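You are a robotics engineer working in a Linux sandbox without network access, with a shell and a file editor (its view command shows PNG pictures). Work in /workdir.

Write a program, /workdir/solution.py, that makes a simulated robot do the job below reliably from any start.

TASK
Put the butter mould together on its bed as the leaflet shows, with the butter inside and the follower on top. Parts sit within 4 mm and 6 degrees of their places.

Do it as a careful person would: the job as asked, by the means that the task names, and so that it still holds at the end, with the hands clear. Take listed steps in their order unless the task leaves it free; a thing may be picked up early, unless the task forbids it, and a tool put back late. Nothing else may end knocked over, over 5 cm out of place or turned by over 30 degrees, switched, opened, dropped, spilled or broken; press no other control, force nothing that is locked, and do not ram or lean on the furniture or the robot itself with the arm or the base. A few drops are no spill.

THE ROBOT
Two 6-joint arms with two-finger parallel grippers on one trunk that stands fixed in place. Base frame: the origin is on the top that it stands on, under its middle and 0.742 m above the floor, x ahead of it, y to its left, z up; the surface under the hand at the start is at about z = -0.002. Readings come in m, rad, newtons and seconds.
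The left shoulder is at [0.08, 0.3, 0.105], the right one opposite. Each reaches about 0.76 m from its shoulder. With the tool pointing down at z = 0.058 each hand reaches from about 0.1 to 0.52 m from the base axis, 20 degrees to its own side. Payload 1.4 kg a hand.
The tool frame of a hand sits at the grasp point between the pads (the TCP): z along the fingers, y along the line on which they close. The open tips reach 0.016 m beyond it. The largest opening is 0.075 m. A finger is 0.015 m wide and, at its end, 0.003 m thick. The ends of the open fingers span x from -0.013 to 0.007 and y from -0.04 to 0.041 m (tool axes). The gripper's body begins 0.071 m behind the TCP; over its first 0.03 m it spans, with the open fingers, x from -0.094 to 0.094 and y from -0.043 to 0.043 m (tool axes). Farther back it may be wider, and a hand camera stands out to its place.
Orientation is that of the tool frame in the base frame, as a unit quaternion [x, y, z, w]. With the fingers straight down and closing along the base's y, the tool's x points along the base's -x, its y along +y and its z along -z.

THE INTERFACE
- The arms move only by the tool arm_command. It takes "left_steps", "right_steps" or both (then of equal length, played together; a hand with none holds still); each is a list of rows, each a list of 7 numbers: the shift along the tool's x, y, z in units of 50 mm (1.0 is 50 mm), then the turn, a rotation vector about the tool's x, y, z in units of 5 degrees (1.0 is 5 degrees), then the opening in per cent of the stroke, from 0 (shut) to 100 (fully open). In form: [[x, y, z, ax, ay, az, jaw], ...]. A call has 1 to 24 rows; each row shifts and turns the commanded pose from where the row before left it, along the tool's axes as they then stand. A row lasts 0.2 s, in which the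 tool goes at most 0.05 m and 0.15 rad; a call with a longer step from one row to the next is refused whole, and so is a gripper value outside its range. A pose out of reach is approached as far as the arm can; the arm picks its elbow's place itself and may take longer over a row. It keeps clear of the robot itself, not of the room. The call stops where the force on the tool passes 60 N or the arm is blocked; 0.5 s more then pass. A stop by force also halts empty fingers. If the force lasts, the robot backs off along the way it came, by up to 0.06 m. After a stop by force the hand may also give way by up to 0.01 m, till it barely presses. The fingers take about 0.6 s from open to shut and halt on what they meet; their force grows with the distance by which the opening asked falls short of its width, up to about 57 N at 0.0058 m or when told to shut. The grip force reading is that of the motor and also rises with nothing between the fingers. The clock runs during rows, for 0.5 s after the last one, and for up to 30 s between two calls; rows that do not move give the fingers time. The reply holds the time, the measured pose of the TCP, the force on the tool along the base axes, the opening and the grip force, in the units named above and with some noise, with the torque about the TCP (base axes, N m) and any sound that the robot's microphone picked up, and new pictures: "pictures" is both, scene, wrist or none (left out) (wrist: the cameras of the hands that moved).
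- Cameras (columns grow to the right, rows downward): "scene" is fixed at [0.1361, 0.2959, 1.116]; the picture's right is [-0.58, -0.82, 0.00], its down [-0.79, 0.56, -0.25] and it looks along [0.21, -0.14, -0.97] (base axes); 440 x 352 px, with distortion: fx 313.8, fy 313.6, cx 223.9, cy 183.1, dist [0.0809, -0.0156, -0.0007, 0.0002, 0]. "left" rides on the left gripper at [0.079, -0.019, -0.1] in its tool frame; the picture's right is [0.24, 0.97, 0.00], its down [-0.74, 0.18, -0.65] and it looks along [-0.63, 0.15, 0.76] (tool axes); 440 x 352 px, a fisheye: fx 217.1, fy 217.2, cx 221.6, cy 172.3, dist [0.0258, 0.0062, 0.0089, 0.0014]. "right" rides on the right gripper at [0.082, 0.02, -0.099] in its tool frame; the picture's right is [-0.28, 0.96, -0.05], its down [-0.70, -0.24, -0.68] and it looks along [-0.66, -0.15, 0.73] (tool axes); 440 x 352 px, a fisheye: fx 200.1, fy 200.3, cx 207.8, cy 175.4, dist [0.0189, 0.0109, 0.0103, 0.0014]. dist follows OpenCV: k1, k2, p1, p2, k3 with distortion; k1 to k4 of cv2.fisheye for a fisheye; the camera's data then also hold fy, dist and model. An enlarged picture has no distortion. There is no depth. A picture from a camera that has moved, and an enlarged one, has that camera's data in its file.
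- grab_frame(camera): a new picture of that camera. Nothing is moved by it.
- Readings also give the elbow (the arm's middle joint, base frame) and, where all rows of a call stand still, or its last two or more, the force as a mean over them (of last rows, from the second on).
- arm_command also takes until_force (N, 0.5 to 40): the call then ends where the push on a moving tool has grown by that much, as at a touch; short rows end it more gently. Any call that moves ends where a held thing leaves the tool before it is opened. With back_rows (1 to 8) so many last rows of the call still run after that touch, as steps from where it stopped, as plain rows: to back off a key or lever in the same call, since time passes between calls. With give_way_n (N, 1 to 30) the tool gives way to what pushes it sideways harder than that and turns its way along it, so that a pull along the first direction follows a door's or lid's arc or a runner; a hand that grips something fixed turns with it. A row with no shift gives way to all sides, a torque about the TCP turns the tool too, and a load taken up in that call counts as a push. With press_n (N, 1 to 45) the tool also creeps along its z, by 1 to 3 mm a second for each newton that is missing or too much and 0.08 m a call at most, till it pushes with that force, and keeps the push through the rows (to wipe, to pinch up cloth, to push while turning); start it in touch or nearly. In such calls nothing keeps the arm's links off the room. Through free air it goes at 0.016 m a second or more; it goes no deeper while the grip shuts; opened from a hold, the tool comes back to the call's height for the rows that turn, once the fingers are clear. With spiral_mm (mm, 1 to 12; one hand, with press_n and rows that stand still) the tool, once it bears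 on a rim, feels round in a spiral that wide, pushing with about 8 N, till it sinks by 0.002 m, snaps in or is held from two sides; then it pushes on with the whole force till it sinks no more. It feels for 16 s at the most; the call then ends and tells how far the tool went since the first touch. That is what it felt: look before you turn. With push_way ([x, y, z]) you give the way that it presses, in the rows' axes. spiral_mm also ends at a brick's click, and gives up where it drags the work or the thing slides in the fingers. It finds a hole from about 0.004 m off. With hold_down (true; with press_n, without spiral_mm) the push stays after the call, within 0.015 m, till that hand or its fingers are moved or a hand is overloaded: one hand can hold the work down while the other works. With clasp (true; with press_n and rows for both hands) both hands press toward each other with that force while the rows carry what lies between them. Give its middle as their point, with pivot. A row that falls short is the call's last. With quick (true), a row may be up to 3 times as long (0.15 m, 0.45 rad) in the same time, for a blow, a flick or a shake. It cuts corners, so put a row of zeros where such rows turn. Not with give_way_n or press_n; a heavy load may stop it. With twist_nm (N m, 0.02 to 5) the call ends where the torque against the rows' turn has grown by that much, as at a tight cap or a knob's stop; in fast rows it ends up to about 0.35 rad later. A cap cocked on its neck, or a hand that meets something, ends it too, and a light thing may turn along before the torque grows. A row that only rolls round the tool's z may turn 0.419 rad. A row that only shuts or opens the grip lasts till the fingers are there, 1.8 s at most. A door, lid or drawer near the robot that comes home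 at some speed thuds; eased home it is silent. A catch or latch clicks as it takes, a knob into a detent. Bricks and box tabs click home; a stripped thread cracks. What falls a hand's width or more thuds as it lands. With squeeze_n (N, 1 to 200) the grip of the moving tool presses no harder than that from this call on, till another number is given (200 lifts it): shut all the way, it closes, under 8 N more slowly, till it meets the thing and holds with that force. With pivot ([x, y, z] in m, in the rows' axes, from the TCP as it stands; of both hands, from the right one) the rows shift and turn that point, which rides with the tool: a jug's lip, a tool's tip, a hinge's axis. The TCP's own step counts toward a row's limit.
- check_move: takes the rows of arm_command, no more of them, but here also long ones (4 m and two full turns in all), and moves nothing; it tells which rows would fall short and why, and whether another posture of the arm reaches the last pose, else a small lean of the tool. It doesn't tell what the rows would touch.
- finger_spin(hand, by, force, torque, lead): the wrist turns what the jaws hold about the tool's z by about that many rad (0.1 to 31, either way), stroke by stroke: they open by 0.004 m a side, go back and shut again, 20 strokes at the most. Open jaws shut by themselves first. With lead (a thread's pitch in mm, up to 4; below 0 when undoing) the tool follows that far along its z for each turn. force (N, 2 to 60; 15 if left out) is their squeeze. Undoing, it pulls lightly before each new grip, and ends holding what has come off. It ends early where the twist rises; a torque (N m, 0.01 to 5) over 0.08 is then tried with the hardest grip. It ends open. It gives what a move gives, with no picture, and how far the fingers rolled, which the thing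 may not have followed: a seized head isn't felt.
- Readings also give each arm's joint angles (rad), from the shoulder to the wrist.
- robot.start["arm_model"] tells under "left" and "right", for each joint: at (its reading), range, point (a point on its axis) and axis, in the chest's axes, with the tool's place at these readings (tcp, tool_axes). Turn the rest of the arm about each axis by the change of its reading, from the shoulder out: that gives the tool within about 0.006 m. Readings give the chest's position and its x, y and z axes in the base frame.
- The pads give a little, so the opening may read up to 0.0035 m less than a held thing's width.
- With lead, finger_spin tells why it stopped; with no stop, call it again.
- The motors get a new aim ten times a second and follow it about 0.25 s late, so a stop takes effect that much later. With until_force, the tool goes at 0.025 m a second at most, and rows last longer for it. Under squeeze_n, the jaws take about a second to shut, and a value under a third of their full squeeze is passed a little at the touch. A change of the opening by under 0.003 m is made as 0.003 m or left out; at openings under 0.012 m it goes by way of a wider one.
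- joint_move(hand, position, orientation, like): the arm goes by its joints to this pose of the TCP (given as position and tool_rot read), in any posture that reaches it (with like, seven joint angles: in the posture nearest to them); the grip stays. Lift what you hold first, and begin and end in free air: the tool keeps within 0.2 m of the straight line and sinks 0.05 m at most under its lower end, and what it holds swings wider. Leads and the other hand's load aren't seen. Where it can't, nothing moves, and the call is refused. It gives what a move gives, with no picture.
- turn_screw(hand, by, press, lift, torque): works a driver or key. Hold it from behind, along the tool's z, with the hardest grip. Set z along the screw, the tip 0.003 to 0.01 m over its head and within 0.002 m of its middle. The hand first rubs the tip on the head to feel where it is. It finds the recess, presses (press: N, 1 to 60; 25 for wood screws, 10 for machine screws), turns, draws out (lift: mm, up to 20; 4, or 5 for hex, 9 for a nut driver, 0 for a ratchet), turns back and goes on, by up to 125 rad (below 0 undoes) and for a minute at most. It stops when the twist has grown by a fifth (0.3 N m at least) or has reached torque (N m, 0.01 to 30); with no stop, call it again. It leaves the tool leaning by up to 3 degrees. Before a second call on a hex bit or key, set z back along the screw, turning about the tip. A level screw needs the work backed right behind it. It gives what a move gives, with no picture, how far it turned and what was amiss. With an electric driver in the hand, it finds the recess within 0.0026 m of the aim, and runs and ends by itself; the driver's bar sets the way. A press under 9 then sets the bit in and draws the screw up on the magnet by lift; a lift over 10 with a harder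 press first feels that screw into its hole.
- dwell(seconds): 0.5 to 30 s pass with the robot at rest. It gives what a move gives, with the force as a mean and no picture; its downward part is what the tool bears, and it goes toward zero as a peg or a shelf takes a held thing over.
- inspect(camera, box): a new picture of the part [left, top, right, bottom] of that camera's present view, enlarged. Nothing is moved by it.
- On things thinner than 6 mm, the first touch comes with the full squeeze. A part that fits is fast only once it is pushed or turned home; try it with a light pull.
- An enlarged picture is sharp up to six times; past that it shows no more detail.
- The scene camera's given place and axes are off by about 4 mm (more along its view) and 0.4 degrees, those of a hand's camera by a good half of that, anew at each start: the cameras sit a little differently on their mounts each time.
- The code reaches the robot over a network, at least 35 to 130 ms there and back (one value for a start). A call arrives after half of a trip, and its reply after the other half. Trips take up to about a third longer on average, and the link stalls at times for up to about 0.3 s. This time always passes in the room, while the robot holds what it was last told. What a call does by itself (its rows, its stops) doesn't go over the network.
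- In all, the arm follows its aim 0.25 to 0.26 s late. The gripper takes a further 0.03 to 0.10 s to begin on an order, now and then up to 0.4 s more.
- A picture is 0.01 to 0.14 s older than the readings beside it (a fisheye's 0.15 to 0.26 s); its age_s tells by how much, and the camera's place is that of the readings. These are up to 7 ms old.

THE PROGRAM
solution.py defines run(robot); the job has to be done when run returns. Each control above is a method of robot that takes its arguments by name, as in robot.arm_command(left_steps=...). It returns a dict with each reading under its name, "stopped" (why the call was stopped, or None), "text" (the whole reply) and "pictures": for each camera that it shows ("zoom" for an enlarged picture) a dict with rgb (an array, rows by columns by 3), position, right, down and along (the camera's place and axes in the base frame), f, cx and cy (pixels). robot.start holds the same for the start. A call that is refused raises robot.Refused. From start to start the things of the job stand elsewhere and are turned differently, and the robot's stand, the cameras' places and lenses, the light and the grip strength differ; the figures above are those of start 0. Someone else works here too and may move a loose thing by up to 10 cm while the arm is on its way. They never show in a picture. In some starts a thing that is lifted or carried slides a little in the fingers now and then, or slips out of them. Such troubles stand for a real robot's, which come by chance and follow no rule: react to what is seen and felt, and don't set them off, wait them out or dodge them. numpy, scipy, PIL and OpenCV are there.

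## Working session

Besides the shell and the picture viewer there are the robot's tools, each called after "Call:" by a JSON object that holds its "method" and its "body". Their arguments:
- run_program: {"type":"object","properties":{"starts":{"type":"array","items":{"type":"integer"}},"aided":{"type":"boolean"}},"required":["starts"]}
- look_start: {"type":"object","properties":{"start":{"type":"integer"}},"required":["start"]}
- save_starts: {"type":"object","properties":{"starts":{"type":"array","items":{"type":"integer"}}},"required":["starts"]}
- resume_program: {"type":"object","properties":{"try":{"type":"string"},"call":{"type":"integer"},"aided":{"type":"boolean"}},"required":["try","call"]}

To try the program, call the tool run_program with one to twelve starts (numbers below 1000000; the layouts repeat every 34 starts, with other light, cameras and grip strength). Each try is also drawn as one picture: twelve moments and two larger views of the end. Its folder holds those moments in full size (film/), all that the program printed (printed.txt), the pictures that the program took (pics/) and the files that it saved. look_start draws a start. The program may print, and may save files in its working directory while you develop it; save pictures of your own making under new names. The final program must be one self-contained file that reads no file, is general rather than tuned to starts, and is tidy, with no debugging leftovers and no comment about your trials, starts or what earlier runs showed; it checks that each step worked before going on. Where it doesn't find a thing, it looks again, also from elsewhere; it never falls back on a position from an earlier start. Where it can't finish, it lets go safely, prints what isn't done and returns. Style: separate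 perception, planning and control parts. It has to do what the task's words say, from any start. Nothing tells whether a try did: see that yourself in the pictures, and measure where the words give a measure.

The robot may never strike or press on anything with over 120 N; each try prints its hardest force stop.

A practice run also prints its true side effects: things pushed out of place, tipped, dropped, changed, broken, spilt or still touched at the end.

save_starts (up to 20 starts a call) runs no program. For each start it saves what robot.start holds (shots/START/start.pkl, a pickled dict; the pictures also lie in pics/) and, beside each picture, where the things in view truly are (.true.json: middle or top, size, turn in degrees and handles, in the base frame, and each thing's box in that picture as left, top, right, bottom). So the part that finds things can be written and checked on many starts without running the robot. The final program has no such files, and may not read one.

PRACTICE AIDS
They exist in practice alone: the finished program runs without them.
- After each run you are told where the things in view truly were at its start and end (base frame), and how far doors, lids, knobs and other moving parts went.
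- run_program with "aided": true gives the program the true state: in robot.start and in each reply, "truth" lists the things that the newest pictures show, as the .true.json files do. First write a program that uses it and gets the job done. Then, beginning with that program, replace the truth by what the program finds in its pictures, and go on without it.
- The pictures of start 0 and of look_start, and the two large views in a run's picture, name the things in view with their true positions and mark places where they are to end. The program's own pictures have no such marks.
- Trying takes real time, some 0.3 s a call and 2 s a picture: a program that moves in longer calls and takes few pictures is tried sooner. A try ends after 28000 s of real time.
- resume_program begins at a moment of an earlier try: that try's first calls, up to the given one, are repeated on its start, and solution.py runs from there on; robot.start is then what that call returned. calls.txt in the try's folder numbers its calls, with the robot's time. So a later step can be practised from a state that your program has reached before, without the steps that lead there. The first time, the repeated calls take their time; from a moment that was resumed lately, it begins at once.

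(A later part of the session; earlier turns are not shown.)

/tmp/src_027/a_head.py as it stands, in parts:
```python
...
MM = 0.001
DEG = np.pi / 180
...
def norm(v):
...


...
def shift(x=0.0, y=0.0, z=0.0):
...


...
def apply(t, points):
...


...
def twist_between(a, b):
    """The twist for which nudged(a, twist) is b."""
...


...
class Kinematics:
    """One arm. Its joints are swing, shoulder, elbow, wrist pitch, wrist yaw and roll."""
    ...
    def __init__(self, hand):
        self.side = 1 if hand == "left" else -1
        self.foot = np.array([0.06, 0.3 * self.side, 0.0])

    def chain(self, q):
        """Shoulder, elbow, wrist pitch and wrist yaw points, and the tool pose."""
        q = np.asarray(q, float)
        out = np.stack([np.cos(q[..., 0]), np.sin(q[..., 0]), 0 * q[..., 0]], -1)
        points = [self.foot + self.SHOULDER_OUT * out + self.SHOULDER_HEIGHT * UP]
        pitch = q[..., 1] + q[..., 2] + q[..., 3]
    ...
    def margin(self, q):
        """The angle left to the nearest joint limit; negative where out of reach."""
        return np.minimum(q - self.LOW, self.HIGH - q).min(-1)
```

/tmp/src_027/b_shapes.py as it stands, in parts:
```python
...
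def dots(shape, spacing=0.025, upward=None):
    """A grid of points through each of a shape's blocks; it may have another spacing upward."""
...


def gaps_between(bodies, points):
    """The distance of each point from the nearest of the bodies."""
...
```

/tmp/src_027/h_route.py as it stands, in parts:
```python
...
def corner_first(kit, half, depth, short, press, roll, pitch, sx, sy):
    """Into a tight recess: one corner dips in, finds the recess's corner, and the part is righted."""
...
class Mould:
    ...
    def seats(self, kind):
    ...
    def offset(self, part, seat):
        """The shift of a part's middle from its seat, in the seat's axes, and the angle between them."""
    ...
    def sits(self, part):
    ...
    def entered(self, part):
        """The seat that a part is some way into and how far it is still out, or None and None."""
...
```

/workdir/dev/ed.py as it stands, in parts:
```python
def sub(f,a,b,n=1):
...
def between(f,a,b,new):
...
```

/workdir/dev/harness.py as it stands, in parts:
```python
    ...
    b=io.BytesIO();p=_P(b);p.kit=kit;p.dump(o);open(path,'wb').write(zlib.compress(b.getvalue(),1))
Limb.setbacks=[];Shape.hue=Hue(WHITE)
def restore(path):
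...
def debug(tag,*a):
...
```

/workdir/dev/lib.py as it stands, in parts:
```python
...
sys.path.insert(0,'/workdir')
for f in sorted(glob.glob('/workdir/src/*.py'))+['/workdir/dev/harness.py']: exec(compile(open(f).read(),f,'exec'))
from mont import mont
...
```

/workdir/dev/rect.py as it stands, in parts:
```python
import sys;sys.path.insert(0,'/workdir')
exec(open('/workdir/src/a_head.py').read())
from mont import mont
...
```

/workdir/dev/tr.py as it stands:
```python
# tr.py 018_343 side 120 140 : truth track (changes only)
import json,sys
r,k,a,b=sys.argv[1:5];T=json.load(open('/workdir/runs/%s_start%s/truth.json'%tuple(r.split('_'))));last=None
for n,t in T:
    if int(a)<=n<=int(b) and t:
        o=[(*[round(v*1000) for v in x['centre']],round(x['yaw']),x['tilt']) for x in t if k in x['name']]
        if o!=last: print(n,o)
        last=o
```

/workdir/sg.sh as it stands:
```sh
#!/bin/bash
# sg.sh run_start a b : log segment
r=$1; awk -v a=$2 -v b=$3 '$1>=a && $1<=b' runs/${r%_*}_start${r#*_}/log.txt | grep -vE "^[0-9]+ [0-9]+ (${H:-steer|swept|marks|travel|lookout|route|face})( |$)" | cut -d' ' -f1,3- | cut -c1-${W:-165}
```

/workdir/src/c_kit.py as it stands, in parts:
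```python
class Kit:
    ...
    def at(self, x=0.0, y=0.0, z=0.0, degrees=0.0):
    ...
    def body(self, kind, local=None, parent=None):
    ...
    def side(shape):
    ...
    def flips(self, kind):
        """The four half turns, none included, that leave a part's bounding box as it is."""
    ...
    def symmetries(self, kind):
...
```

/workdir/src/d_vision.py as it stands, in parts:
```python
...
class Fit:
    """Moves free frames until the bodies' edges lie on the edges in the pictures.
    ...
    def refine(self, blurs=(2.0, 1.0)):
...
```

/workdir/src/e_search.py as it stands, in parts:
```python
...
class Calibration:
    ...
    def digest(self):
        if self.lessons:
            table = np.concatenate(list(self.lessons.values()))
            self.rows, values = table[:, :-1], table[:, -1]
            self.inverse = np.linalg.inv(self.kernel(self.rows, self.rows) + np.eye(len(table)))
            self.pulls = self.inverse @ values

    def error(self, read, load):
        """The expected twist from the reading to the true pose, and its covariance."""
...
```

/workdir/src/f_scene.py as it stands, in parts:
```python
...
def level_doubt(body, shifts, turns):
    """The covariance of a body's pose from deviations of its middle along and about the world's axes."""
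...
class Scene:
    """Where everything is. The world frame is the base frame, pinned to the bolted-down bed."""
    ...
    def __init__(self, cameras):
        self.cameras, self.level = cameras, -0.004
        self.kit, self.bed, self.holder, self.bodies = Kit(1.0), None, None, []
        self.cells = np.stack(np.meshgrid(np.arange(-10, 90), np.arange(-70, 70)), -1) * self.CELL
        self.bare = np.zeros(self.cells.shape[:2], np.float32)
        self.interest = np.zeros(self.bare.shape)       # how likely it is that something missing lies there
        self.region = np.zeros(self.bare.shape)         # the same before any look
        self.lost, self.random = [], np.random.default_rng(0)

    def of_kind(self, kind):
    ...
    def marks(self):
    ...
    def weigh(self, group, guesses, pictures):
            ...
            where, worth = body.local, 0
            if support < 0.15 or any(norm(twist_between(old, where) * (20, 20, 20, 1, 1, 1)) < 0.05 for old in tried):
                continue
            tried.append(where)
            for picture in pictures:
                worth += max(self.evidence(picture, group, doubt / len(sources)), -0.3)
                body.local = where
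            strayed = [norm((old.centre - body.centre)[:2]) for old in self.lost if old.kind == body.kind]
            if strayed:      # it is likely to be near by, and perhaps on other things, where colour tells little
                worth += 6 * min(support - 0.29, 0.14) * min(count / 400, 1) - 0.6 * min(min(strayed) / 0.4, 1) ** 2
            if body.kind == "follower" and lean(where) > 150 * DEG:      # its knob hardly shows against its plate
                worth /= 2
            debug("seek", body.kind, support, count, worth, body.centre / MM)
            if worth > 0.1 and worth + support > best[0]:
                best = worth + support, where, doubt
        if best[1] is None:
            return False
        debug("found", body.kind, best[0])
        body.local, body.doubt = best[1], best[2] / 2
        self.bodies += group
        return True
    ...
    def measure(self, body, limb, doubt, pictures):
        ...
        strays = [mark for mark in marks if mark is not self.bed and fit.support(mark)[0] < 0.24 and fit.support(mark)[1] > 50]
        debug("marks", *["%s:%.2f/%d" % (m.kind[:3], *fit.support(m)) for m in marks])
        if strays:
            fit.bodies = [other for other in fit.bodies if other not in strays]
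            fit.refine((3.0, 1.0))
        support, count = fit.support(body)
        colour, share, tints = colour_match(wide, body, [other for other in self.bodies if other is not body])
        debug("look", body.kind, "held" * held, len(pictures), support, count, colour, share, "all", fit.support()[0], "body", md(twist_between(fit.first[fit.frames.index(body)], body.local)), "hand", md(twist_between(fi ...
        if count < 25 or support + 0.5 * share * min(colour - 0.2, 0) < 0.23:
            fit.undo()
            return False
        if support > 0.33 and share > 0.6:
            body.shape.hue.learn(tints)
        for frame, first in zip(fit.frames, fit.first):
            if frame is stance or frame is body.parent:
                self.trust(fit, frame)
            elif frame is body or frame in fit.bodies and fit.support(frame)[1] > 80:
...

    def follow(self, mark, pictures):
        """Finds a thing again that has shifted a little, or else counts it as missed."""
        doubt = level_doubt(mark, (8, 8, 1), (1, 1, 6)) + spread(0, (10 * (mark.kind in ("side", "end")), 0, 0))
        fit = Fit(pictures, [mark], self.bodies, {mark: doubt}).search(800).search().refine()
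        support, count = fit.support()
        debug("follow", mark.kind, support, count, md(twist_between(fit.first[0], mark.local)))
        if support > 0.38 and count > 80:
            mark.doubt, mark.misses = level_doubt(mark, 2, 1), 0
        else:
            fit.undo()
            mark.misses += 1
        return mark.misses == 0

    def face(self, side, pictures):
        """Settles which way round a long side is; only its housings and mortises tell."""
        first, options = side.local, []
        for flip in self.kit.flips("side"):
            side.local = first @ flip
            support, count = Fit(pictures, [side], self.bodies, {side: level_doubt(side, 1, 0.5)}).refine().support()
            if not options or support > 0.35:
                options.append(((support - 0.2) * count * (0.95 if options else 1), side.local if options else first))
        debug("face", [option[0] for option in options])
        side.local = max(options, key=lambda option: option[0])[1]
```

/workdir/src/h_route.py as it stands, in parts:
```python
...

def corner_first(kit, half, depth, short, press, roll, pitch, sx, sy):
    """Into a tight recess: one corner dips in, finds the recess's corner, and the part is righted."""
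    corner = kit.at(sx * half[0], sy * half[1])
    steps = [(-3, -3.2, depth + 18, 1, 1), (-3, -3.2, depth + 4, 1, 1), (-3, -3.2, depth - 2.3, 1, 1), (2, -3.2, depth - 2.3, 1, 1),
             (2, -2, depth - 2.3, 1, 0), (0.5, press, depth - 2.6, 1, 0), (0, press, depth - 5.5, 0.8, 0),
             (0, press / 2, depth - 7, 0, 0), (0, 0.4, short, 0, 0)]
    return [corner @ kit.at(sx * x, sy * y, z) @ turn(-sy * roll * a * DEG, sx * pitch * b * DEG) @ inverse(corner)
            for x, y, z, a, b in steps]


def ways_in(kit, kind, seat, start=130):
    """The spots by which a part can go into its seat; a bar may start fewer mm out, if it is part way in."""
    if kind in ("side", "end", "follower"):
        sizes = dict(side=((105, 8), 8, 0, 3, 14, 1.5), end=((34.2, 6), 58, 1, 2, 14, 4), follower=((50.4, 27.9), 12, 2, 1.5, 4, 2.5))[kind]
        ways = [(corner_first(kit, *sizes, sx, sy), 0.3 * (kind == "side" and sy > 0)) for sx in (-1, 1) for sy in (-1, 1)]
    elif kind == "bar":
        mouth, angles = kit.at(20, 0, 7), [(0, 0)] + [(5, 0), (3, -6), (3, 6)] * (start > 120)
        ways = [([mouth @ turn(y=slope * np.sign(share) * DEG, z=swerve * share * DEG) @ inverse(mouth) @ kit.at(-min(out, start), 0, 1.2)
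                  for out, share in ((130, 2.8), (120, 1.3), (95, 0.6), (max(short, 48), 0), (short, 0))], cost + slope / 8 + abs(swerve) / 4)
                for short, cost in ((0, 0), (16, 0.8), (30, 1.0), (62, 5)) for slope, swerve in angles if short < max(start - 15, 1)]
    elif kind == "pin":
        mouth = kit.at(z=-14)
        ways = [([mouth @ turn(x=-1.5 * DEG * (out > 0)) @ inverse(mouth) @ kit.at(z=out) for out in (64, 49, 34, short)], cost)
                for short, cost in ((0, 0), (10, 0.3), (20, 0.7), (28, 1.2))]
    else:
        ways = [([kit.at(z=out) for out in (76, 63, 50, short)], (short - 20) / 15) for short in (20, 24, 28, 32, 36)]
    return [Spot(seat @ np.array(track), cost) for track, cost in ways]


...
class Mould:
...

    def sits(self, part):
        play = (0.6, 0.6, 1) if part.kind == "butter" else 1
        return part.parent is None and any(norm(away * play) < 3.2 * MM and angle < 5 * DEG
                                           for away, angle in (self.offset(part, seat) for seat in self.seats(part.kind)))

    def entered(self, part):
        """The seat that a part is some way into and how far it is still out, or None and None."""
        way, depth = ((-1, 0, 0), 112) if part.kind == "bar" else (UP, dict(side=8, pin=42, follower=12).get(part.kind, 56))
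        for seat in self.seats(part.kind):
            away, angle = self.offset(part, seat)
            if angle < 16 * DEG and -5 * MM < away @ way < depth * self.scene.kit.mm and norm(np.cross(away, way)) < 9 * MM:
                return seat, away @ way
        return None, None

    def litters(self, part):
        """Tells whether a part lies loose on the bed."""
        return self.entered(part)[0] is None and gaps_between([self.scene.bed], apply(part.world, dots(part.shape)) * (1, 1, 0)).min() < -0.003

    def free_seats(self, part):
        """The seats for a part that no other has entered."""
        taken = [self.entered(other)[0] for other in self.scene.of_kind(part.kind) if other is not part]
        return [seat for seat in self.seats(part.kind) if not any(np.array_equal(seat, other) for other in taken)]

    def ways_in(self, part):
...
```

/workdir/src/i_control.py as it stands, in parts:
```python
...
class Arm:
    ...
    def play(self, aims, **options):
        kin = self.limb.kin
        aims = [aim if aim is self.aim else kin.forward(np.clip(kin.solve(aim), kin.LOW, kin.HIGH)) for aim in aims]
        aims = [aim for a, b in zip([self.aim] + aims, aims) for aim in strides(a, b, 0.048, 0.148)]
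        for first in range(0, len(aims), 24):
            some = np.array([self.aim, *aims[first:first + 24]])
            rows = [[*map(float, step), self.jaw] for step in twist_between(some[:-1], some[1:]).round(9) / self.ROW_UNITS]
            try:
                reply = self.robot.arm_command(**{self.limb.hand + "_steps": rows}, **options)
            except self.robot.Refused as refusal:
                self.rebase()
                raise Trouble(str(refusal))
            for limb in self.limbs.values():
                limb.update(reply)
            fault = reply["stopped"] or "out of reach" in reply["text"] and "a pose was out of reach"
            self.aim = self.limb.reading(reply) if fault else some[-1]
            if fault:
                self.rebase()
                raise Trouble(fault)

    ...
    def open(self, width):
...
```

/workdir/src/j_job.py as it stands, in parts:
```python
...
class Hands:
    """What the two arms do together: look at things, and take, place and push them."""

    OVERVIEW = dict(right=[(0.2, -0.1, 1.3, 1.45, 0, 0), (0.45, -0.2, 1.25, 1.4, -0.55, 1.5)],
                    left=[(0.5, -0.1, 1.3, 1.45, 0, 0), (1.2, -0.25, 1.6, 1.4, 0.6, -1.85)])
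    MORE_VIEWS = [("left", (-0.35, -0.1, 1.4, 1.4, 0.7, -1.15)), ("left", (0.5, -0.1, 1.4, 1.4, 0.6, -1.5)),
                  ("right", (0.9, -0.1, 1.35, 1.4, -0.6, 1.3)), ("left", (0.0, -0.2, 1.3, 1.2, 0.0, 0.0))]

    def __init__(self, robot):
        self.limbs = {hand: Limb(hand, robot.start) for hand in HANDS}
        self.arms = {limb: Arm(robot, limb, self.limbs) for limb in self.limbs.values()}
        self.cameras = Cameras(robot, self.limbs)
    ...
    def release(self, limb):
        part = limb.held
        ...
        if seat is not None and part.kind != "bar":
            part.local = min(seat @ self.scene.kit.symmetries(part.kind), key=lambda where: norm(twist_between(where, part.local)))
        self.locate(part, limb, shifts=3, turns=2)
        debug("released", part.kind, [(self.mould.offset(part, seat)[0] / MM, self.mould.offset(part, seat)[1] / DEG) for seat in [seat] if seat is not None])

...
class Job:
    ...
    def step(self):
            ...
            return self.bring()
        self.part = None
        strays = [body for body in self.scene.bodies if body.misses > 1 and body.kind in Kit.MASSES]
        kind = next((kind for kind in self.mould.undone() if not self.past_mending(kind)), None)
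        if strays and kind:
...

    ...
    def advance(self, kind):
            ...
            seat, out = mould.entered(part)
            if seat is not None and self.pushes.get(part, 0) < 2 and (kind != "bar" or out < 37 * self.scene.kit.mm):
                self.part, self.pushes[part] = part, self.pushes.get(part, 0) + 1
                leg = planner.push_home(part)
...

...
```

```bash
cd /workdir && W=135 ./sg.sh 027_359 262 301 | sed 's/\] \[[^]]*\] \[/] [/' ; python dev/tr.py 027_359 "long mould side" 236 330 | tail -3;  W=170 ./sg.sh 027_359 379 392; W=170 ./sg.sh 027_351 660 672
```

```text
262 glide [0.31 -0.19 -3.87 0.04 0.54 0.03] [0.50 0.40 0.20]
265 look end held 3 0.42 270 0.67 0.73 all 0.43 body [-5.11 0.65 3.62 -0.67 5.30 0.71] hand [0.41 -0.15 0.31 -0.09 0.12 0.05]
265 BRING False 0.13 <6.1 -1.3 42.9 -177.6 1.1 22.3> <349.7 223.0 16.0 0.0 0.0 137.4>
272 look end held 3 0.57 312 0.77 0.74 all 0.57 body [-0.84 -0.51 -6.40 0.87 -4.44 -0.95] hand [0.90 -0.68 -0.21 -0.11 0.25 0.40]
272 BRING False 0.44 <10.7 0.1 48.6 177.6 0.1 -29.3> <276.6 143.6 16.0 0.0 0.0 137.4>
279 look end held 4 0.52 296 0.73 0.74 all 0.57 body [0.03 -0.08 -0.06 -0.61 -0.18 -0.24] hand [0.03 0.31 0.10 0.18 -0.01 -0.11]
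280 glide [0.48 0.62 -0.57 0.02 -0.12 0.02] [0.90 -0.20 -0.20]
281 glide [0.37 -0.39 -0.43 0.02 -0.14 -0.02] [0.00 0.00 0.40]
285 look end held 4 0.48 285 0.73 0.74 all 0.56 body [0.09 0.03 0.10 0.09 0.05 -0.13] hand [-0.22 -0.23 0.17 0.15 0.03 0.04]
286 glide [-0.42 0.29 0.35 0.04 0.15 0.17] [-0.10 -0.90 -0.60]
289 ease 1 1 [-1.42 1.34 -2.28 0.39 0.64 -0.00] [-0.60 0.40 3.40]
292 ease 1 1 [-3.03 2.29 -1.28 0.69 1.18 0.12] [-0.80 1.00 4.00]
295 ease 1 1 [-7.60 4.47 -4.59 1.66 2.44 -0.13] [-1.20 1.00 5.20]
296 wiggle [-9.00 6.27 -4.69 2.19 2.50 -0.14] [-0.80 0.10 5.40]
301 look end held 4 0.45 311 0.70 0.75 all 0.55 body [0.14 -0.05 -0.07 -0.11 0.05 0.13] hand [0.03 -0.24 0.08 0.03 -0.00 0.02]
301 follow side 0.56 1306 [0.14 -0.95 0.62 7.94 0.07 -0.05]
301 placed end False [-10.54 2.76 56.95] 14.58
324 [(290, 206, 36, -133, 0), (338, 158, 40, 47, 2)]
325 [(290, 206, 36, -133, 0), (339, 157, 40, 47, 2)]
326 [(290, 206, 36, -133, 0), (338, 157, 40, 47, 2)]
379 look end  3 0.55 171 0.79 0.53 all 0.55 body [-0.05 -0.77 -0.58 -0.04 -0.14 0.51] hand [-0.24 -0.47 0.06 -0.01 -0.11 0.10]
379 released end [[[0.11 0.75 -0.15] 0.53]]
379 LEG end left 0.78 <-2.5 0.0 44.3 173.9 0.0 -46.6> <551.5 341.1 -3.2 1.4 0.4 -115.8> <276.6 143.6 16.0 0.0 0.0 137.4>
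385 look end  4 0.19 226 0.09 0.86 all 0.44 body [4.84 -0.06 -0.52 -1.15 0.64 -1.80] hand [0.99 -1.20 -1.17 0.26 0.05 0.06]
385 TROUBLE the end is not where it was
387 shut 33.00 0.10
389 shut 75.00 0.00
660 glide [0.14 0.29 -3.82 0.31 0.81 -0.02] [-0.11 0.15 -3.82 0.28 0.84 -0.06] [-1.20 0.10 -0.30]
664 look butter  4 0.61 208 0.69 0.95 all 0.56 body [-0.07 3.46 0.33 -0.21 0.35 -0.17] hand [-0.10 0.51 -0.19 -0.02 0.01 0.13]
664 released butter [[[-0.07 -3.54 0.33] 0.44]]
664 LEG follower left 0.88 <5.9 -0.0 50.6 -169.1 0.0 61.6> <586.6 492.5 -2.8 -6.3 0.8 -176.0> <350.4 258.2 64.9 -0.0 -0.0 -120.6>
670 look follower  3 0.13 661 -0.34 1.00 all 0.13 body [1.03 5.46 0.28 0.81 -2.40 -4.43] hand [0.44 1.98 -0.28 -0.18 0.01 -0.13]
670 TROUBLE the follower is not where it was
672 shut 57.70 0.00
```

```bash
cd /workdir && W=165 ./sg.sh 027_359 196 237 | sed 's/\] \[[^]]*\] \[/] [/' ; python dev/tr.py 027_359 "long mould side" 214 240 | cut -d' ' -f1,7-
```

```text
199 look side held 4 0.51 796 0.75 0.73 all 0.46 body [-0.62 1.92 0.66 1.83 0.63 0.19] hand [-0.38 1.09 1.51 -0.44 -0.22 -0.16]
201 glide [0.89 0.30 0.88 -0.04 -0.05 -0.22] [-0.80 -0.20 -0.50]
202 glide [0.28 0.30 0.09 0.02 0.18 0.27] [-0.20 -0.90 -0.70]
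206 look side held 4 0.47 780 0.73 0.73 all 0.45 body [1.07 0.07 -0.19 -0.03 -0.95 -0.12] hand [0.13 -0.69 -0.66 -0.04 -0.02 -0.07]
207 glide [-0.20 -0.13 0.01 0.05 0.01 -0.02] [0.10 -0.60 -1.10]
210 ease 1 1 [0.22 -0.21 -0.21 -0.04 -0.02 0.09] [-1.50 0.40 0.00]
212 ease 1 1 [-0.54 -0.55 -0.16 0.08 -0.21 0.12] [-0.40 0.60 -1.00]
213 ease 1 1 [-0.10 0.55 -0.09 0.27 0.09 -0.21] [-0.50 0.30 -0.90]
216 ease 1 1 [-1.85 0.67 -0.96 0.37 0.16 -0.11] [1.30 0.30 -0.50]
219 ease 1 1 [-1.01 1.50 -1.68 0.47 0.03 0.04] [1.20 -0.70 0.80]
220 ease 1 2 [0.47 1.50 -2.08 1.03 0.39 -0.14] [1.00 0.20 1.80]
223 ease 2 2 [0.75 0.80 -1.98 1.08 -0.24 -0.06] [1.60 -0.50 2.50]
226 ease 1 1 [0.80 0.31 -2.51 0.98 -0.29 -0.05] [1.30 -1.40 2.80]
231 look side held 4 0.51 726 0.70 0.73 all 0.47 body [-1.16 0.55 -0.83 0.36 1.13 0.24] hand [-0.94 -1.07 0.51 0.24 -0.33 -0.13]
231 placed side True [-2.30 -0.11 1.60] 2.29
233 glide [-0.61 -0.47 -1.64 0.13 0.63 0.09] [-0.30 -0.70 -0.20]
237 look side  4 0.55 988 0.81 0.90 all 0.48 body [-3.36 0.33 0.74 -0.03 1.88 0.50] hand [0.79 -0.18 1.05 -0.03 -0.01 -0.02]
237 released side [[[-2.36 0.36 0.72] 1.95]]
214 (333, 164, 44, 47, 14)]
215 (333, 164, 44, 47, 15)]
216 (333, 164, 44, 47, 14)]
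217 (334, 163, 43, 47, 12)]
218 (335, 163, 43, 47, 12)]
220 (336, 160, 42, 47, 7)]
221 (338, 158, 40, 47, 2)]
232 (338, 157, 40, 47, 2)]
```

```bash
cd /workdir && python - <<'EOF'
exec(open('/workdir/dev/ed.py').read())
# joint limits with offsets
sub('a_head.py','''        self.foot = np.array([0.06, 0.3 * self.side, 0.0])
''','''        self.foot = np.array([0.06, 0.3 * self.side, 0.0])
        self.offsets = np.zeros(6)      # from the joints' readings to their true angles

    def limits(self):
        """The lowest and highest readings; the true angles have to keep within the joints' ranges as well."""
        return self.LOW - np.minimum(self.offsets, 0), self.HIGH - np.maximum(self.offsets, 0)
''')
sub('a_head.py','''        return np.minimum(q - self.LOW, self.HIGH - q).min(-1)''','''        low, high = self.limits()
        return np.minimum(q - low, high - q).min(-1)''')
sub('i_control.py','kin.LOW, kin.HIGH','*kin.limits()',0)
sub('e_search.py','''            self.pulls = self.inverse @ values
''','''            self.pulls = self.inverse @ values
            self.kin.offsets = self.pulls @ self.rows[:, 30:36] * self.OFFSET
''')
sub('j_job.py','1.3, 1.45, 0, 0)','1.33, 1.42, 0, 0)',0)
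# side insertion
between('h_route.py','def corner_first','    return [corner @','''def corner_first(kit, half, depth, short, inset, dip, press, roll, pitch, sx, sy):
    """Into a tight recess: one corner dips in, finds the recess's corner, and the part is righted."""
    corner, dipped = kit.at(sx * half[0], sy * half[1]), depth - dip
    steps = [(-inset, -3.2, depth + 18, 1, 1), (-inset, -3.2, depth + 4, 1, 1), (-inset, -3.2, dipped, 1, 1), (2, -3.2, dipped, 1, 1),
             (2, -2, depth - 2.3, 1, 0), (0.5, press, depth - 2.6, 1, 0), (0, press, depth - 5.5, 0.8, 0),
             (0, press / 2, depth - 7, 0, 0), (0, 0.4, short, 0, 0)]
''')
sub('h_route.py','''        sizes = dict(side=((105, 8), 8, 0, 3, 14, 1.5), end=((34.2, 6), 58, 1, 2, 14, 4), follower=((50.4, 27.9), 12, 2, 1.5, 4, 2.5))[kind]
''','''        sizes = dict(side=((105, 8), 8, 0, 4.5, 3.6, 3, 14, 2.2), end=((34.2, 6), 58, 1, 3, 2.3, 2, 14, 4),
                     follower=((50.4, 27.9), 12, 2, 3, 2.3, 1.5, 4, 2.5))[kind]
''')
between('h_route.py','    def sits(self, part):','    def entered','''    def sits(self, part):
        play = (0.6, 0.6, 1) if part.kind == "butter" else 1
        askew = 1.4 * DEG if self.stands_free(part) else 5 * DEG
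        return part.parent is None and any(norm(away * play) < 3.2 * MM and angle < askew
                                           for away, angle in (self.offset(part, seat) for seat in self.seats(part.kind)))

    def stands_free(self, part):
        """Tells whether a part is a side that nothing has been built onto yet."""
        return part.kind == "side" and all(self.entered(end)[0] is None for end in self.scene.of_kind("end"))

    def align(self, part, seat, out=0.0):
        """Takes a part to be straight in its seat, or straight above it."""
        options = shift(z=out) @ seat @ self.scene.kit.symmetries(part.kind)
        part.local = min(options, key=lambda where: norm(twist_between(where, part.local)))

    def straighten(self):
        """Little shows of ends and pins that are deep in their seats, but these leave them no way to be askew."""
        for part in self.scene.of_kind("end") + self.scene.of_kind("pin"):
            seat, out = self.entered(part)
            if part.parent is None and seat is not None and out < 12 * MM:
                self.align(part, seat, out)

''')
sub('j_job.py','''            part.local = min(seat @ self.scene.kit.symmetries(part.kind), key=lambda where: norm(twist_between(where, part.local)))
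''','''            self.mould.align(part, seat)
''')
sub('j_job.py','''        self.part = None
        strays''','''        self.part = None
        self.mould.straighten()
        strays''')
sub('j_job.py','''            if seat is not None and self.pushes.get(part, 0) < 2 and (kind != "bar" or out < 37 * self.scene.kit.mm):
''','''            if seat is None or mould.stands_free(part) or kind == "bar" and out > 37 * self.scene.kit.mm:
                continue
            if self.pushes.get(part, 0) < 2:
''')
# facing
between('f_scene.py','    def face(self',None,'''    def face(self, side, pictures):
        """Gathers evidence of which way round a long side is; only its housings and mortises tell."""
        first, options, votes = side.local, [], []
        for flip in self.kit.flips("side"):
            side.local = first @ flip
            support, count = Fit(pictures, [side], self.bodies, {side: level_doubt(side, 1, 0.5)}).refine().support()
            options.append(side.local if options else first)
            votes.append((support - 0.2) * count * (support > 0.35))
        votes = self.facings.get(side, np.array([20.0, 0, 0, 0])) * 0.7 + votes
        debug("face", votes)
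        side.local, self.facings[side] = options[votes.argmax()], votes[np.arange(4) ^ votes.argmax()]
''')
sub('f_scene.py','''        self.lost, self.random = [], np.random.default_rng(0)
''','''        self.lost, self.facings, self.random = [], {}, np.random.default_rng(0)
''')
# phantoms
sub('f_scene.py','''        if count < 25 or support + 0.5 * share * min(colour - 0.2, 0) < 0.23:''','''        if count < 25 or support + 0.5 * share * min(colour - 0.2, 0) < 0.23 or not held and self.buried(body) > 0.5:''')
sub('f_scene.py','''    def follow(self, mark, pictures):''','''    def buried(self, body):
        """The share of a thing that seems to lie inside the table or other things."""
        points = apply(body.world, dots(body.shape, 0.006))
        inside = gaps_between([mark for mark in self.marks() if mark is not body], points) < -3 * MM
        return np.mean(inside | (points[:, 2] < self.level - 6 * MM))

    def follow(self, mark, pictures):''')
sub('f_scene.py','''            if strayed:      # it is likely to be near by, and perhaps on other things, where colour tells little
                worth += 6 * min(support - 0.29, 0.14) * min(count / 400, 1) - 0.6 * min(min(strayed) / 0.4, 1) ** 2
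''','''            if strayed:      # it is likely to be near by, and perhaps on other things, where colour tells little
                worth += 6 * min(support - 0.29, 0.14) * min(count / 400, 1) - 0.6 * min(min(strayed) / 0.4, 1) ** 2
            elif body.kind in self.LOOSE:
                worth -= 8 * self.buried(body)
''')
sub('/workdir/dev/harness.py','Limb.setbacks=[];','Limb.setbacks=[];Scene.facings={};Kinematics.offsets=np.zeros(6);')
EOF
grep -h " face" runs/027_start35[15]/log.txt | cut -d' ' -f1,4- | head -20
```

```text
51 [288.85 237.66 272.57 219.54]
57 [275.98 187.10 248.53 183.16]
66 [275.23 180.82 243.58 169.54]
104 [207.94 146.26 193.20 157.97]
110 [353.41 264.76 315.33 283.35]
119 [236.14 160.82 185.87]
125 [219.22 152.95 162.28]
137 [402.39 303.11 352.14 279.24]
157 [257.82 193.59 224.30 177.50]
163 [347.72 230.85 305.88]
172 [376.60 275.61 347.29 253.94]
179 [402.21 267.43 350.29 256.97]
187 [338.42 215.26 299.27 190.11]
219 [245.26 172.75 229.76 162.63]
225 [377.32 285.52 352.50 270.20]
779 [356.24 255.31 336.23 249.62]
783 [374.88 265.16 339.13 255.38]
170 [298.95 224.55 271.04 208.49]
177 [270.03 204.81 243.59 183.21]
185 [356.75 258.14 312.60 231.67]
```

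```bash
cd /workdir && python - <<'EOF'
exec(open('/workdir/dev/ed.py').read())
sub('f_scene.py','''            options.append(side.local if options else first)
            votes.append((support - 0.2) * count * (support > 0.35))
        votes = self.facings.get(side, np.array([20.0, 0, 0, 0])) * 0.7 + votes
''','''            options.append(side.local if options else first)
            fits.append((support, count))
        supports, counts = np.transpose(fits)
        votes = 0.7 * self.facings.get(side, np.array([20.0, 0, 0, 0])) + (supports - 0.2) * counts * (supports.max() > 0.35)
''')
sub('f_scene.py','first, options, votes = side.local','first, options, fits = side.local')
EOF
export OMP_NUM_THREADS=1; python dev/wat.py 027_359:237 027_352:797 027_355:803 | cut -c1-150; V="face look" python dev/look.py 027_351 110 | cut -c1-100; cat dev/main.py; df -h /workdir | tail -1; ./mk.sh '{"cap":2000}'
```

```text
/027_start359/ck_0237.pkl
lookout left 2910 0.60 [-0.21 0.12 1.82 1.34 0.95 0.26]
  gap/out [[0.04] [0.00]] tool [0.26 0.12 0.16]
  0s
/027_start352/ck_0797.pkl
  0s
/027_start355/ck_0791.pkl
LEG pin left 10.97 <9.5 -2.6 -1.9 -113.7 15.0 124.1> <350.5 152.6 1.1 115.8 -13.6 124.0> <180.1 -57.5 6.9 80.0 -61.4 106.3>
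lookout right 3323 -0.01 [0.50 -0.02 1.61 0.10 -1.06 -0.67]
  gap/out [[0.04] [0.00]] tool [0.38 0.02 0.37]
  19s
look side  4 0.62 876 0.79 0.92 all 0.63 body [-0.38 0.01 0.09 0.37 -0.12 -0.04] hand [-0.08 -0.37 0
110 True 0.9s <-0.4 -37.1 -7.9 0.4 -0.1 -0.0>
def report(job):
    S=job.scene;o=[]
    for p in S.bodies:
        seat,out=job.mould.entered(p)
        if seat is not None: a,g=job.mould.offset(p,seat);o.append('%s %.1f/%.1f'%(p.kind[:3],norm(a)/MM,g/DEG))
    debug('END',S.bed.local,S.kit.scale,*o)
def run(robot):
    global REC
    cfg=json.load(open('/workdir/cfg.json'))
    REC=robot=Rec(robot)
    try:
        if cfg.get('resume'):
            job=restore(glob.glob('/workdir/'+cfg['resume'])[0]);REC.n=int(cfg['resume'][-8:-4])
        else:
            job=Job(robot)
            if not cfg.get("nosurvey"): job.hands.survey()
        if cfg.get('hook'): exec(open('/workdir/dev/'+cfg['hook']).read(),dict(globals(),job=job,cfg=cfg))
        for _ in range(cfg.get('steps',job.MOST_STEPS)):
            debug_save('ck',job,job.scene.kit)
            if cfg.get('until')=='survey' and not (job.scene.missing() and job.looks>0): break
            if cfg.get('until','survey')!='survey' and cfg['until'] not in job.mould.undone(): break
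            if REC.n>cfg.get('cap',2200): debug('FAIL','cap');break
            if not job.attempt(): break
    except Exception as e:
        debug('FAIL',traceback.format_exc());print(REC.n,repr(e))
    json.dump(REC.truths,open('truth.json','w'))
    job.finish()
    if job.scene.bed: report(job)
    debug('TIME','real %.0f wait %.0f sim %.0f'%(time.time()-REC.t0,REC.wait,REC.t))
/dev/vda        252G   19G   63G  23% /
```

Call:
{"method": "run_program", "body": {"starts": [360,361,362,365,366,367,368,369,371], "aided": true}}

```text
start 360: the program ran to its end; ended at 923 s after 855 calls; force stops 0; side effects: none; picture: runs/028_start360/film.png
truly, at the start (base frame, m): long mould side middle [0.516, -0.093, 0.035], turned -85.0 degrees; short mould end middle [0.449, -0.042, 0.031], turned 96.0 degrees; tie bar middle [0.357, -0.274, 0.008], turned -95.0 degrees; brass pin middle [0.115, -0.036, 0.003], turned -112.0 degrees; long mould side middle [0.567, -0.089, 0.035], turned -85.0 degrees; short mould end middle [0.458, -0.154, 0.031], turned 95.0 degrees; tie bar middle [0.556, -0.31, 0.008], turned -101.0 degrees; brass pin middle [0.138, -0.162, 0.003], turned -76.0 degrees; butter pat middle [0.411, 0.145, 0.028], turned 64.0 degrees; knobbed follower middle [0.247, 0.182, 0.023], turned -69.0 degrees; marble slab middle [0.425, 0.18, 0.0], turned -108.0 degrees; pin holder middle [0.191, -0.267, 0.018], turned -119.0 degrees; butter mould leaflet middle [0.65, 0.266, 0.128], turned -104.0 degrees; board holder middle [0.51, -0.093, 0.005], turned -85.0 degrees; buttermilk jug middle [0.577, -0.635, 0.101], turned 96.0 degrees
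truly, at the end (base frame, m): long mould side middle [0.25, -0.083, 0.044], turned -92.0 degrees; short mould end middle [0.286, -0.144, 0.048], turned -2.0 degrees; tie bar middle [0.283, -0.168, 0.053], turned -93.0 degrees; brass pin middle [0.348, -0.004, 0.039], turned -59.0 degrees; long mould side middle [0.325, -0.086, 0.044], turned 88.0 degrees; short mould end middle [0.291, -0.025, 0.048], turned -2.0 degrees; tie bar middle [0.291, -0.002, 0.053], turned -93.0 degrees; brass pin middle [0.339, -0.17, 0.039], turned -37.0 degrees; butter pat middle [0.289, -0.082, 0.042], turned -91.0 degrees; knobbed follower middle [0.287, -0.087, 0.092], turned -92.0 degrees; pin holder middle [0.191, -0.267, 0.018], turned -119.0 degrees; board holder middle [0.51, -0.093, 0.005], turned -85.0 degrees; marble slab middle [0.425, 0.18, 0.0], turned -108.0 degrees; butter mould leaflet middle [0.65, 0.266, 0.128], turned -104.0 degrees
The mould is put together.

start 361: the program ran to its end; ended at 870 s after 818 calls; force stops 0; side effects: none; picture: runs/028_start361/film.png
truly, at the start (base frame, m): long mould side middle [0.501, 0.221, 0.032], turned -102.0 degrees; short mould end middle [0.451, 0.288, 0.028], turned 78.0 degrees; tie bar middle [0.331, -0.013, 0.006], turned 173.0 degrees; brass pin middle [0.154, 0.146, 0.001], turned -77.0 degrees; long mould side middle [0.55, 0.211, 0.032], turned -102.0 degrees; short mould end middle [0.429, 0.18, 0.028], turned 78.0 degrees; tie bar middle [0.489, -0.083, 0.006], turned -99.0 degrees; brass pin middle [0.293, 0.034, 0.001], turned -63.0 degrees; butter pat middle [0.517, 0.443, 0.017], turned -113.0 degrees; knobbed follower middle [0.239, 0.482, 0.021], turned 32.0 degrees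; buttermilk jug middle [0.547, -0.362, 0.099], turned 77.0 degrees; marble slab middle [0.403, 0.466, -0.002], turned -93.0 degrees; pin holder middle [0.191, 0.054, 0.016], turned -79.0 degrees; board holder middle [0.495, 0.222, 0.003], turned -102.0 degrees
truly, at the end (base frame, m): long mould side middle [0.275, 0.253, 0.041], turned -101.0 degrees; short mould end middle [0.323, 0.304, 0.045], turned -11.0 degrees; tie bar middle [0.326, 0.327, 0.05], turned -101.0 degrees; brass pin middle [0.382, 0.316, 0.036], turned 46.0 degrees; long mould side middle [0.347, 0.239, 0.041], turned 79.0 degrees; short mould end middle [0.3, 0.189, 0.045], turned 169.0 degrees; tie bar middle [0.296, 0.165, 0.05], turned -100.0 degrees; brass pin middle [0.352, 0.155, 0.036], turned -41.0 degrees; knobbed follower middle [0.311, 0.246, 0.089], turned -101.0 degrees; marble slab middle [0.403, 0.466, -0.002], turned -93.0 degrees; buttermilk jug middle [0.547, -0.362, 0.099], turned 77.0 degrees; board holder middle [0.493, 0.222, 0.003], turned -101.0 degrees; pin holder middle [0.191, 0.054, 0.016], turned -79.0 degrees; butter mould leaflet middle [0.696, 0.532, 0.126], turned -103.0 degrees
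The mould is put together.

start 362: the program ran to its end; ended at 1005 s after 1016 calls; force stops 0; side effects: none; picture: runs/028_start362/film.png
truly, at the start (base frame, m): long mould side middle [0.512, 0.133, 0.032], turned -124.0 degrees; short mould end middle [0.492, 0.21, 0.028], turned 59.0 degrees; tie bar middle [0.178, 0.351, 0.007], turned 146.0 degrees; brass pin middle [0.256, -0.032, 0.002], turned 163.0 degrees; long mould side middle [0.552, 0.107, 0.032], turned -124.0 degrees; short mould end middle [0.433, 0.123, 0.028], turned 56.0 degrees; tie bar middle [0.135, -0.017, 0.007], turned 121.0 degrees; brass pin middle [0.394, 0.009, 0.002], turned -103.0 degrees; butter pat middle [0.596, 0.427, 0.026], turned 90.0 degrees; knobbed follower middle [0.494, 0.523, 0.021], turned -141.0 degrees; buttermilk jug middle [0.337, -0.412, 0.101], turned 29.0 degrees
truly, at the end (base frame, m): long mould side middle [0.333, 0.283, 0.041], turned -130.0 degrees; short mould end middle [0.396, 0.302, 0.045], turned -40.0 degrees; tie bar middle [0.309, 0.2, 0.049], turned -131.0 degrees; brass pin middle [0.452, 0.286, 0.036], turned 113.0 degrees; long mould side middle [0.387, 0.237, 0.041], turned 50.0 degrees; short mould end middle [0.324, 0.217, 0.045], turned -40.0 degrees; tie bar middle [0.411, 0.321, 0.049], turned -130.0 degrees; brass pin middle [0.35, 0.166, 0.036], turned 44.0 degrees; knobbed follower middle [0.359, 0.26, 0.086], turned -130.0 degrees; buttermilk jug middle [0.337, -0.412, 0.101], turned 29.0 degrees; pin holder middle [0.187, 0.161, 0.011], turned -162.0 degrees; marble slab middle [0.578, 0.364, 0.0], turned -140.0 degrees
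The mould is put together.

start 365: the program ran to its end; ended at 1699 s after 1719 calls; force stops 0; side effects: none; picture: runs/028_start365/film.png
truly, at the start (base frame, m): long mould side middle [0.456, 0.035, 0.035], turned -116.0 degrees; short mould end middle [0.426, 0.108, 0.031], turned 64.0 degrees; tie bar middle [0.283, -0.215, 0.01], turned 168.0 degrees; brass pin middle [0.265, -0.014, 0.005], turned 18.0 degrees; long mould side middle [0.499, 0.015, 0.035], turned -116.0 degrees; short mould end middle [0.38, 0.013, 0.031], turned 62.0 degrees; tie bar middle [0.182, -0.117, 0.01], turned 98.0 degrees; brass pin middle [0.108, 0.068, 0.005], turned -114.0 degrees; butter pat middle [0.499, 0.297, 0.028], turned -18.0 degrees; knobbed follower middle [0.247, 0.438, 0.024], turned 114.0 degrees; marble slab middle [0.452, 0.282, 0.002], turned -121.0 degrees; buttermilk jug middle [0.343, -0.508, 0.103], turned 119.0 degrees; board holder middle [0.451, 0.038, 0.007], turned -116.0 degrees; butter mould leaflet middle [0.778, 0.26, 0.128], turned -115.0 degrees; pin holder middle [0.165, 0.009, 0.014], turned -152.0 degrees
truly, at the end (base frame, m): long mould side middle [0.136, -0.124, 0.03], turned -60.0 degrees; short mould end middle [0.32, 0.217, 0.047], turned 102.0 degrees; tie bar middle [0.231, -0.077, 0.01], turned -10.0 degrees; brass pin middle [0.263, -0.015, 0.005], turned 18.0 degrees; long mould side middle [0.304, 0.14, 0.043], turned 57.0 degrees; short mould end middle [0.235, 0.115, 0.025], turned 151.0 degrees; tie bar middle [0.169, 0.188, 0.009], turned 65.0 degrees; brass pin middle [0.108, 0.068, 0.005], turned -114.0 degrees; butter pat middle [0.499, 0.297, 0.028], turned -18.0 degrees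; knobbed follower middle [0.247, 0.438, 0.024], turned 114.0 degrees; buttermilk jug middle [0.343, -0.508, 0.103], turned 119.0 degrees; marble slab middle [0.452, 0.282, 0.002], turned -121.0 degrees; pin holder middle [0.162, 0.004, 0.014], turned -153.0 degrees; board holder middle [0.451, 0.037, 0.007], turned -116.0 degrees
1685 Trouble('the side does not go in')
Not in place: side, end, bar, pin, butter, follower.

start 366: the program ran to its end; ended at 1066 s after 1034 calls; force stops 0; side effects: none; picture: runs/028_start366/film.png
truly, at the start (base frame, m): long mould side middle [0.477, 0.156, 0.04], turned -121.0 degrees; short mould end middle [0.452, 0.239, 0.035], turned 58.0 degrees; tie bar middle [0.266, 0.053, 0.012], turned 44.0 degrees; brass pin middle [0.154, 0.336, 0.007], turned -85.0 degrees; long mould side middle [0.522, 0.128, 0.04], turned -122.0 degrees; short mould end middle [0.391, 0.14, 0.035], turned 58.0 degrees; tie bar middle [0.2, -0.08, 0.012], turned 146.0 degrees; brass pin middle [0.042, 0.128, 0.007], turned -95.0 degrees; butter pat middle [0.565, 0.35, 0.03], turned 67.0 degrees; knobbed follower middle [0.313, 0.481, 0.027], turned 166.0 degrees; buttermilk jug middle [0.257, -0.461, 0.105], turned 120.0 degrees; pin holder middle [0.135, 0.14, 0.016], turned -90.0 degrees; board holder middle [0.472, 0.159, 0.009], turned -122.0 degrees; marble slab middle [0.589, 0.415, 0.004], turned -175.0 degrees
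truly, at the end (base frame, m): long mould side middle [0.345, 0.237, 0.049], turned 52.0 degrees; short mould end middle [0.351, 0.309, 0.053], turned -38.0 degrees; tie bar middle [0.165, -0.125, 0.012], turned -165.0 degrees; brass pin middle [0.154, 0.336, 0.007], turned -85.0 degrees; long mould side middle [0.282, 0.285, 0.049], turned -128.0 degrees; short mould end middle [0.276, 0.212, 0.053], turned -38.0 degrees; tie bar middle [0.365, 0.331, 0.059], turned -128.0 degrees; brass pin middle [0.042, 0.128, 0.007], turned -95.0 degrees; butter pat middle [0.565, 0.35, 0.03], turned 67.0 degrees; knobbed follower middle [0.313, 0.481, 0.027], turned 166.0 degrees; buttermilk jug middle [0.257, -0.461, 0.105], turned 120.0 degrees; marble slab middle [0.589, 0.415, 0.004], turned -175.0 degrees; board holder middle [0.472, 0.159, 0.009], turned -122.0 degrees; pin holder middle [0.135, 0.14, 0.016], turned -90.0 degrees
997 Trouble('a pose was out of reach')
Not in place: bar, pin, butter, follower.

start 367: the program ran to its end; ended at 1129 s after 1140 calls; force stops 0; side effects: none; picture: runs/028_start367/film.png
truly, at the start (base frame, m): long mould side middle [0.49, -0.025, 0.039], turned -146.0 degrees; short mould end middle [0.501, 0.063, 0.035], turned 34.0 degrees; tie bar middle [0.263, -0.062, 0.011], turned 45.0 degrees; brass pin middle [0.345, -0.169, 0.006], turned 128.0 degrees; long mould side middle [0.52, -0.069, 0.039], turned -146.0 degrees; short mould end middle [0.403, -0.003, 0.035], turned 34.0 degrees; tie bar middle [0.026, -0.104, 0.011], turned -31.0 degrees; brass pin middle [0.129, 0.16, 0.006], turned 108.0 degrees; butter pat middle [0.575, 0.182, 0.03], turned -19.0 degrees; knobbed follower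 middle [0.286, 0.316, 0.027], turned 111.0 degrees; marble slab middle [0.588, 0.208, 0.002], turned -123.0 degrees; buttermilk jug middle [0.151, -0.475, 0.103], turned 108.0 degrees; board holder middle [0.486, -0.02, 0.008], turned -146.0 degrees; pin holder middle [0.111, 0.066, 0.016], turned -116.0 degrees
truly, at the end (base frame, m): long mould side middle [0.31, 0.177, 0.049], turned -136.0 degrees; short mould end middle [0.293, 0.105, 0.053], turned -46.0 degrees; tie bar middle [0.272, 0.089, 0.058], turned -135.0 degrees; brass pin middle [0.442, 0.167, 0.043], turned -102.0 degrees; long mould side middle [0.365, 0.12, 0.049], turned 44.0 degrees; short mould end middle [0.383, 0.191, 0.053], turned -46.0 degrees; tie bar middle [0.401, 0.211, 0.058], turned -136.0 degrees; brass pin middle [0.315, 0.047, 0.043], turned 97.0 degrees; knobbed follower middle [0.337, 0.147, 0.1], turned 43.0 degrees; buttermilk jug middle [0.151, -0.475, 0.103], turned 108.0 degrees; board holder middle [0.486, -0.02, 0.008], turned -146.0 degrees
The mould is put together.

start 368: the program ran to its end; ended at 974 s after 938 calls; force stops 0; side effects: none; picture: runs/028_start368/film.png
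truly, at the start (base frame, m): long mould side middle [0.448, 0.009, 0.027], turned -147.0 degrees; short mould end middle [0.46, 0.086, 0.023], turned 33.0 degrees; tie bar middle [0.153, -0.051, 0.003], turned 14.0 degrees; brass pin middle [0.253, -0.086, -0.002], turned 119.0 degrees; long mould side middle [0.473, -0.03, 0.027], turned -147.0 degrees; short mould end middle [0.373, 0.03, 0.023], turned 33.0 degrees; tie bar middle [0.512, -0.18, 0.003], turned 160.0 degrees; butter pat middle [0.287, 0.305, 0.013], turned -160.0 degrees; knobbed follower middle [0.523, 0.295, 0.016], turned 48.0 degrees; marble slab middle [0.612, 0.228, -0.004], turned -134.0 degrees; board holder middle [0.445, 0.014, 0.0], turned -147.0 degrees; pin holder middle [0.183, 0.073, 0.012], turned -117.0 degrees; buttermilk jug middle [0.133, -0.479, 0.097], turned 69.0 degrees
truly, at the end (base frame, m): long mould side middle [0.392, 0.123, 0.036], turned 32.0 degrees; short mould end middle [0.327, 0.122, 0.039], turned -58.0 degrees; tie bar middle [0.308, 0.112, 0.044], turned -147.0 degrees; brass pin middle [0.465, 0.15, 0.031], turned -43.0 degrees; long mould side middle [0.355, 0.182, 0.036], turned -148.0 degrees; short mould end middle [0.419, 0.181, 0.039], turned -58.0 degrees; tie bar middle [0.438, 0.195, 0.044], turned -148.0 degrees; brass pin middle [0.336, 0.068, 0.031], turned -146.0 degrees; knobbed follower middle [0.373, 0.152, 0.08], turned 33.0 degrees; buttermilk jug middle [0.133, -0.479, 0.097], turned 69.0 degrees; board holder middle [0.445, 0.014, 0.0], turned -147.0 degrees; pin holder middle [0.183, 0.073, 0.012], turned -117.0 degrees
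The mould is put together.

start 369: the program ran to its end; ended at 1028 s after 1053 calls; force stops 0; side effects: none; picture: runs/028_start369/film.png
truly, at the start (base frame, m): long mould side middle [0.399, -0.127, 0.028], turned -168.0 degrees; short mould end middle [0.436, -0.06, 0.024], turned 12.0 degrees; tie bar middle [0.404, -0.267, 0.004], turned -57.0 degrees; brass pin middle [0.158, -0.002, -0.001], turned 150.0 degrees; long mould side middle [0.408, -0.172, 0.028], turned -168.0 degrees; short mould end middle [0.336, -0.082, 0.024], turned 12.0 degrees; tie bar middle [0.137, -0.219, 0.004], turned -166.0 degrees; brass pin middle [0.226, -0.062, -0.001], turned -95.0 degrees; butter pat middle [0.505, 0.257, 0.014], turned -80.0 degrees; knobbed follower middle [0.341, 0.184, 0.017], turned -172.0 degrees; board holder middle [0.397, -0.122, 0.001], turned -168.0 degrees; marble slab middle [0.588, 0.058, -0.003], turned 148.0 degrees; pin holder middle [0.066, 0.097, 0.013], turned -141.0 degrees; butter mould leaflet middle [0.802, -0.186, 0.129], turned -163.0 degrees
truly, at the end (base frame, m): long mould side middle [0.337, 0.085, 0.036], turned -169.0 degrees; short mould end middle [0.397, 0.062, 0.04], turned 100.0 degrees; tie bar middle [0.418, 0.067, 0.045], turned -169.0 degrees; brass pin middle [0.279, -0.014, 0.032], turned 97.0 degrees; long mould side middle [0.35, 0.018, 0.036], turned 11.0 degrees; short mould end middle [0.29, 0.04, 0.04], turned 100.0 degrees; tie bar middle [0.269, 0.037, 0.045], turned -168.0 degrees; brass pin middle [0.428, 0.016, 0.032], turned 103.0 degrees; butter pat middle [0.341, 0.051, 0.035], turned 10.0 degrees; knobbed follower middle [0.344, 0.051, 0.081], turned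 -168.0 degrees; board holder middle [0.397, -0.122, 0.001], turned -168.0 degrees
The mould is put together.

start 371: the program ran to its end; ended at 1002 s after 1041 calls; force stops 0; side effects: none; picture: runs/028_start371/film.png
truly, at the start (base frame, m): long mould side middle [0.508, 0.051, 0.032], turned -154.0 degrees; short mould end middle [0.53, 0.128, 0.028], turned 26.0 degrees; tie bar middle [0.265, 0.024, 0.007], turned -143.0 degrees; brass pin middle [0.427, 0.381, 0.002], turned 102.0 degrees; long mould side middle [0.529, 0.007, 0.032], turned -154.0 degrees; short mould end middle [0.434, 0.082, 0.028], turned 26.0 degrees; tie bar middle [0.14, -0.047, 0.007], turned -125.0 degrees; brass pin middle [0.216, 0.293, 0.002], turned 147.0 degrees; butter pat middle [0.354, 0.496, 0.018], turned -50.0 degrees; knobbed follower middle [0.649, 0.319, 0.029], turned 85.0 degrees; marble slab middle [0.601, 0.277, -0.001], turned -107.0 degrees; buttermilk jug middle [0.171, -0.421, 0.1], turned 46.0 degrees; board holder middle [0.506, 0.056, 0.004], turned -154.0 degrees
truly, at the end (base frame, m): long mould side middle [0.339, 0.225, 0.041], turned -140.0 degrees; short mould end middle [0.317, 0.162, 0.045], turned -51.0 degrees; tie bar middle [0.422, 0.249, 0.05], turned -141.0 degrees; brass pin middle [0.336, 0.106, 0.036], turned 41.0 degrees; long mould side middle [0.385, 0.17, 0.041], turned 40.0 degrees; short mould end middle [0.404, 0.234, 0.045], turned -51.0 degrees; tie bar middle [0.301, 0.147, 0.05], turned -140.0 degrees; brass pin middle [0.456, 0.207, 0.036], turned 28.0 degrees; knobbed follower middle [0.362, 0.196, 0.087], turned 40.0 degrees; buttermilk jug middle [0.171, -0.421, 0.1], turned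 46.0 degrees; pin holder middle [0.172, 0.128, 0.011], turned -146.0 degrees; marble slab middle [0.601, 0.277, -0.001], turned -107.0 degrees; board holder middle [0.506, 0.055, 0.004], turned -154.0 degrees
The mould is put together.
```

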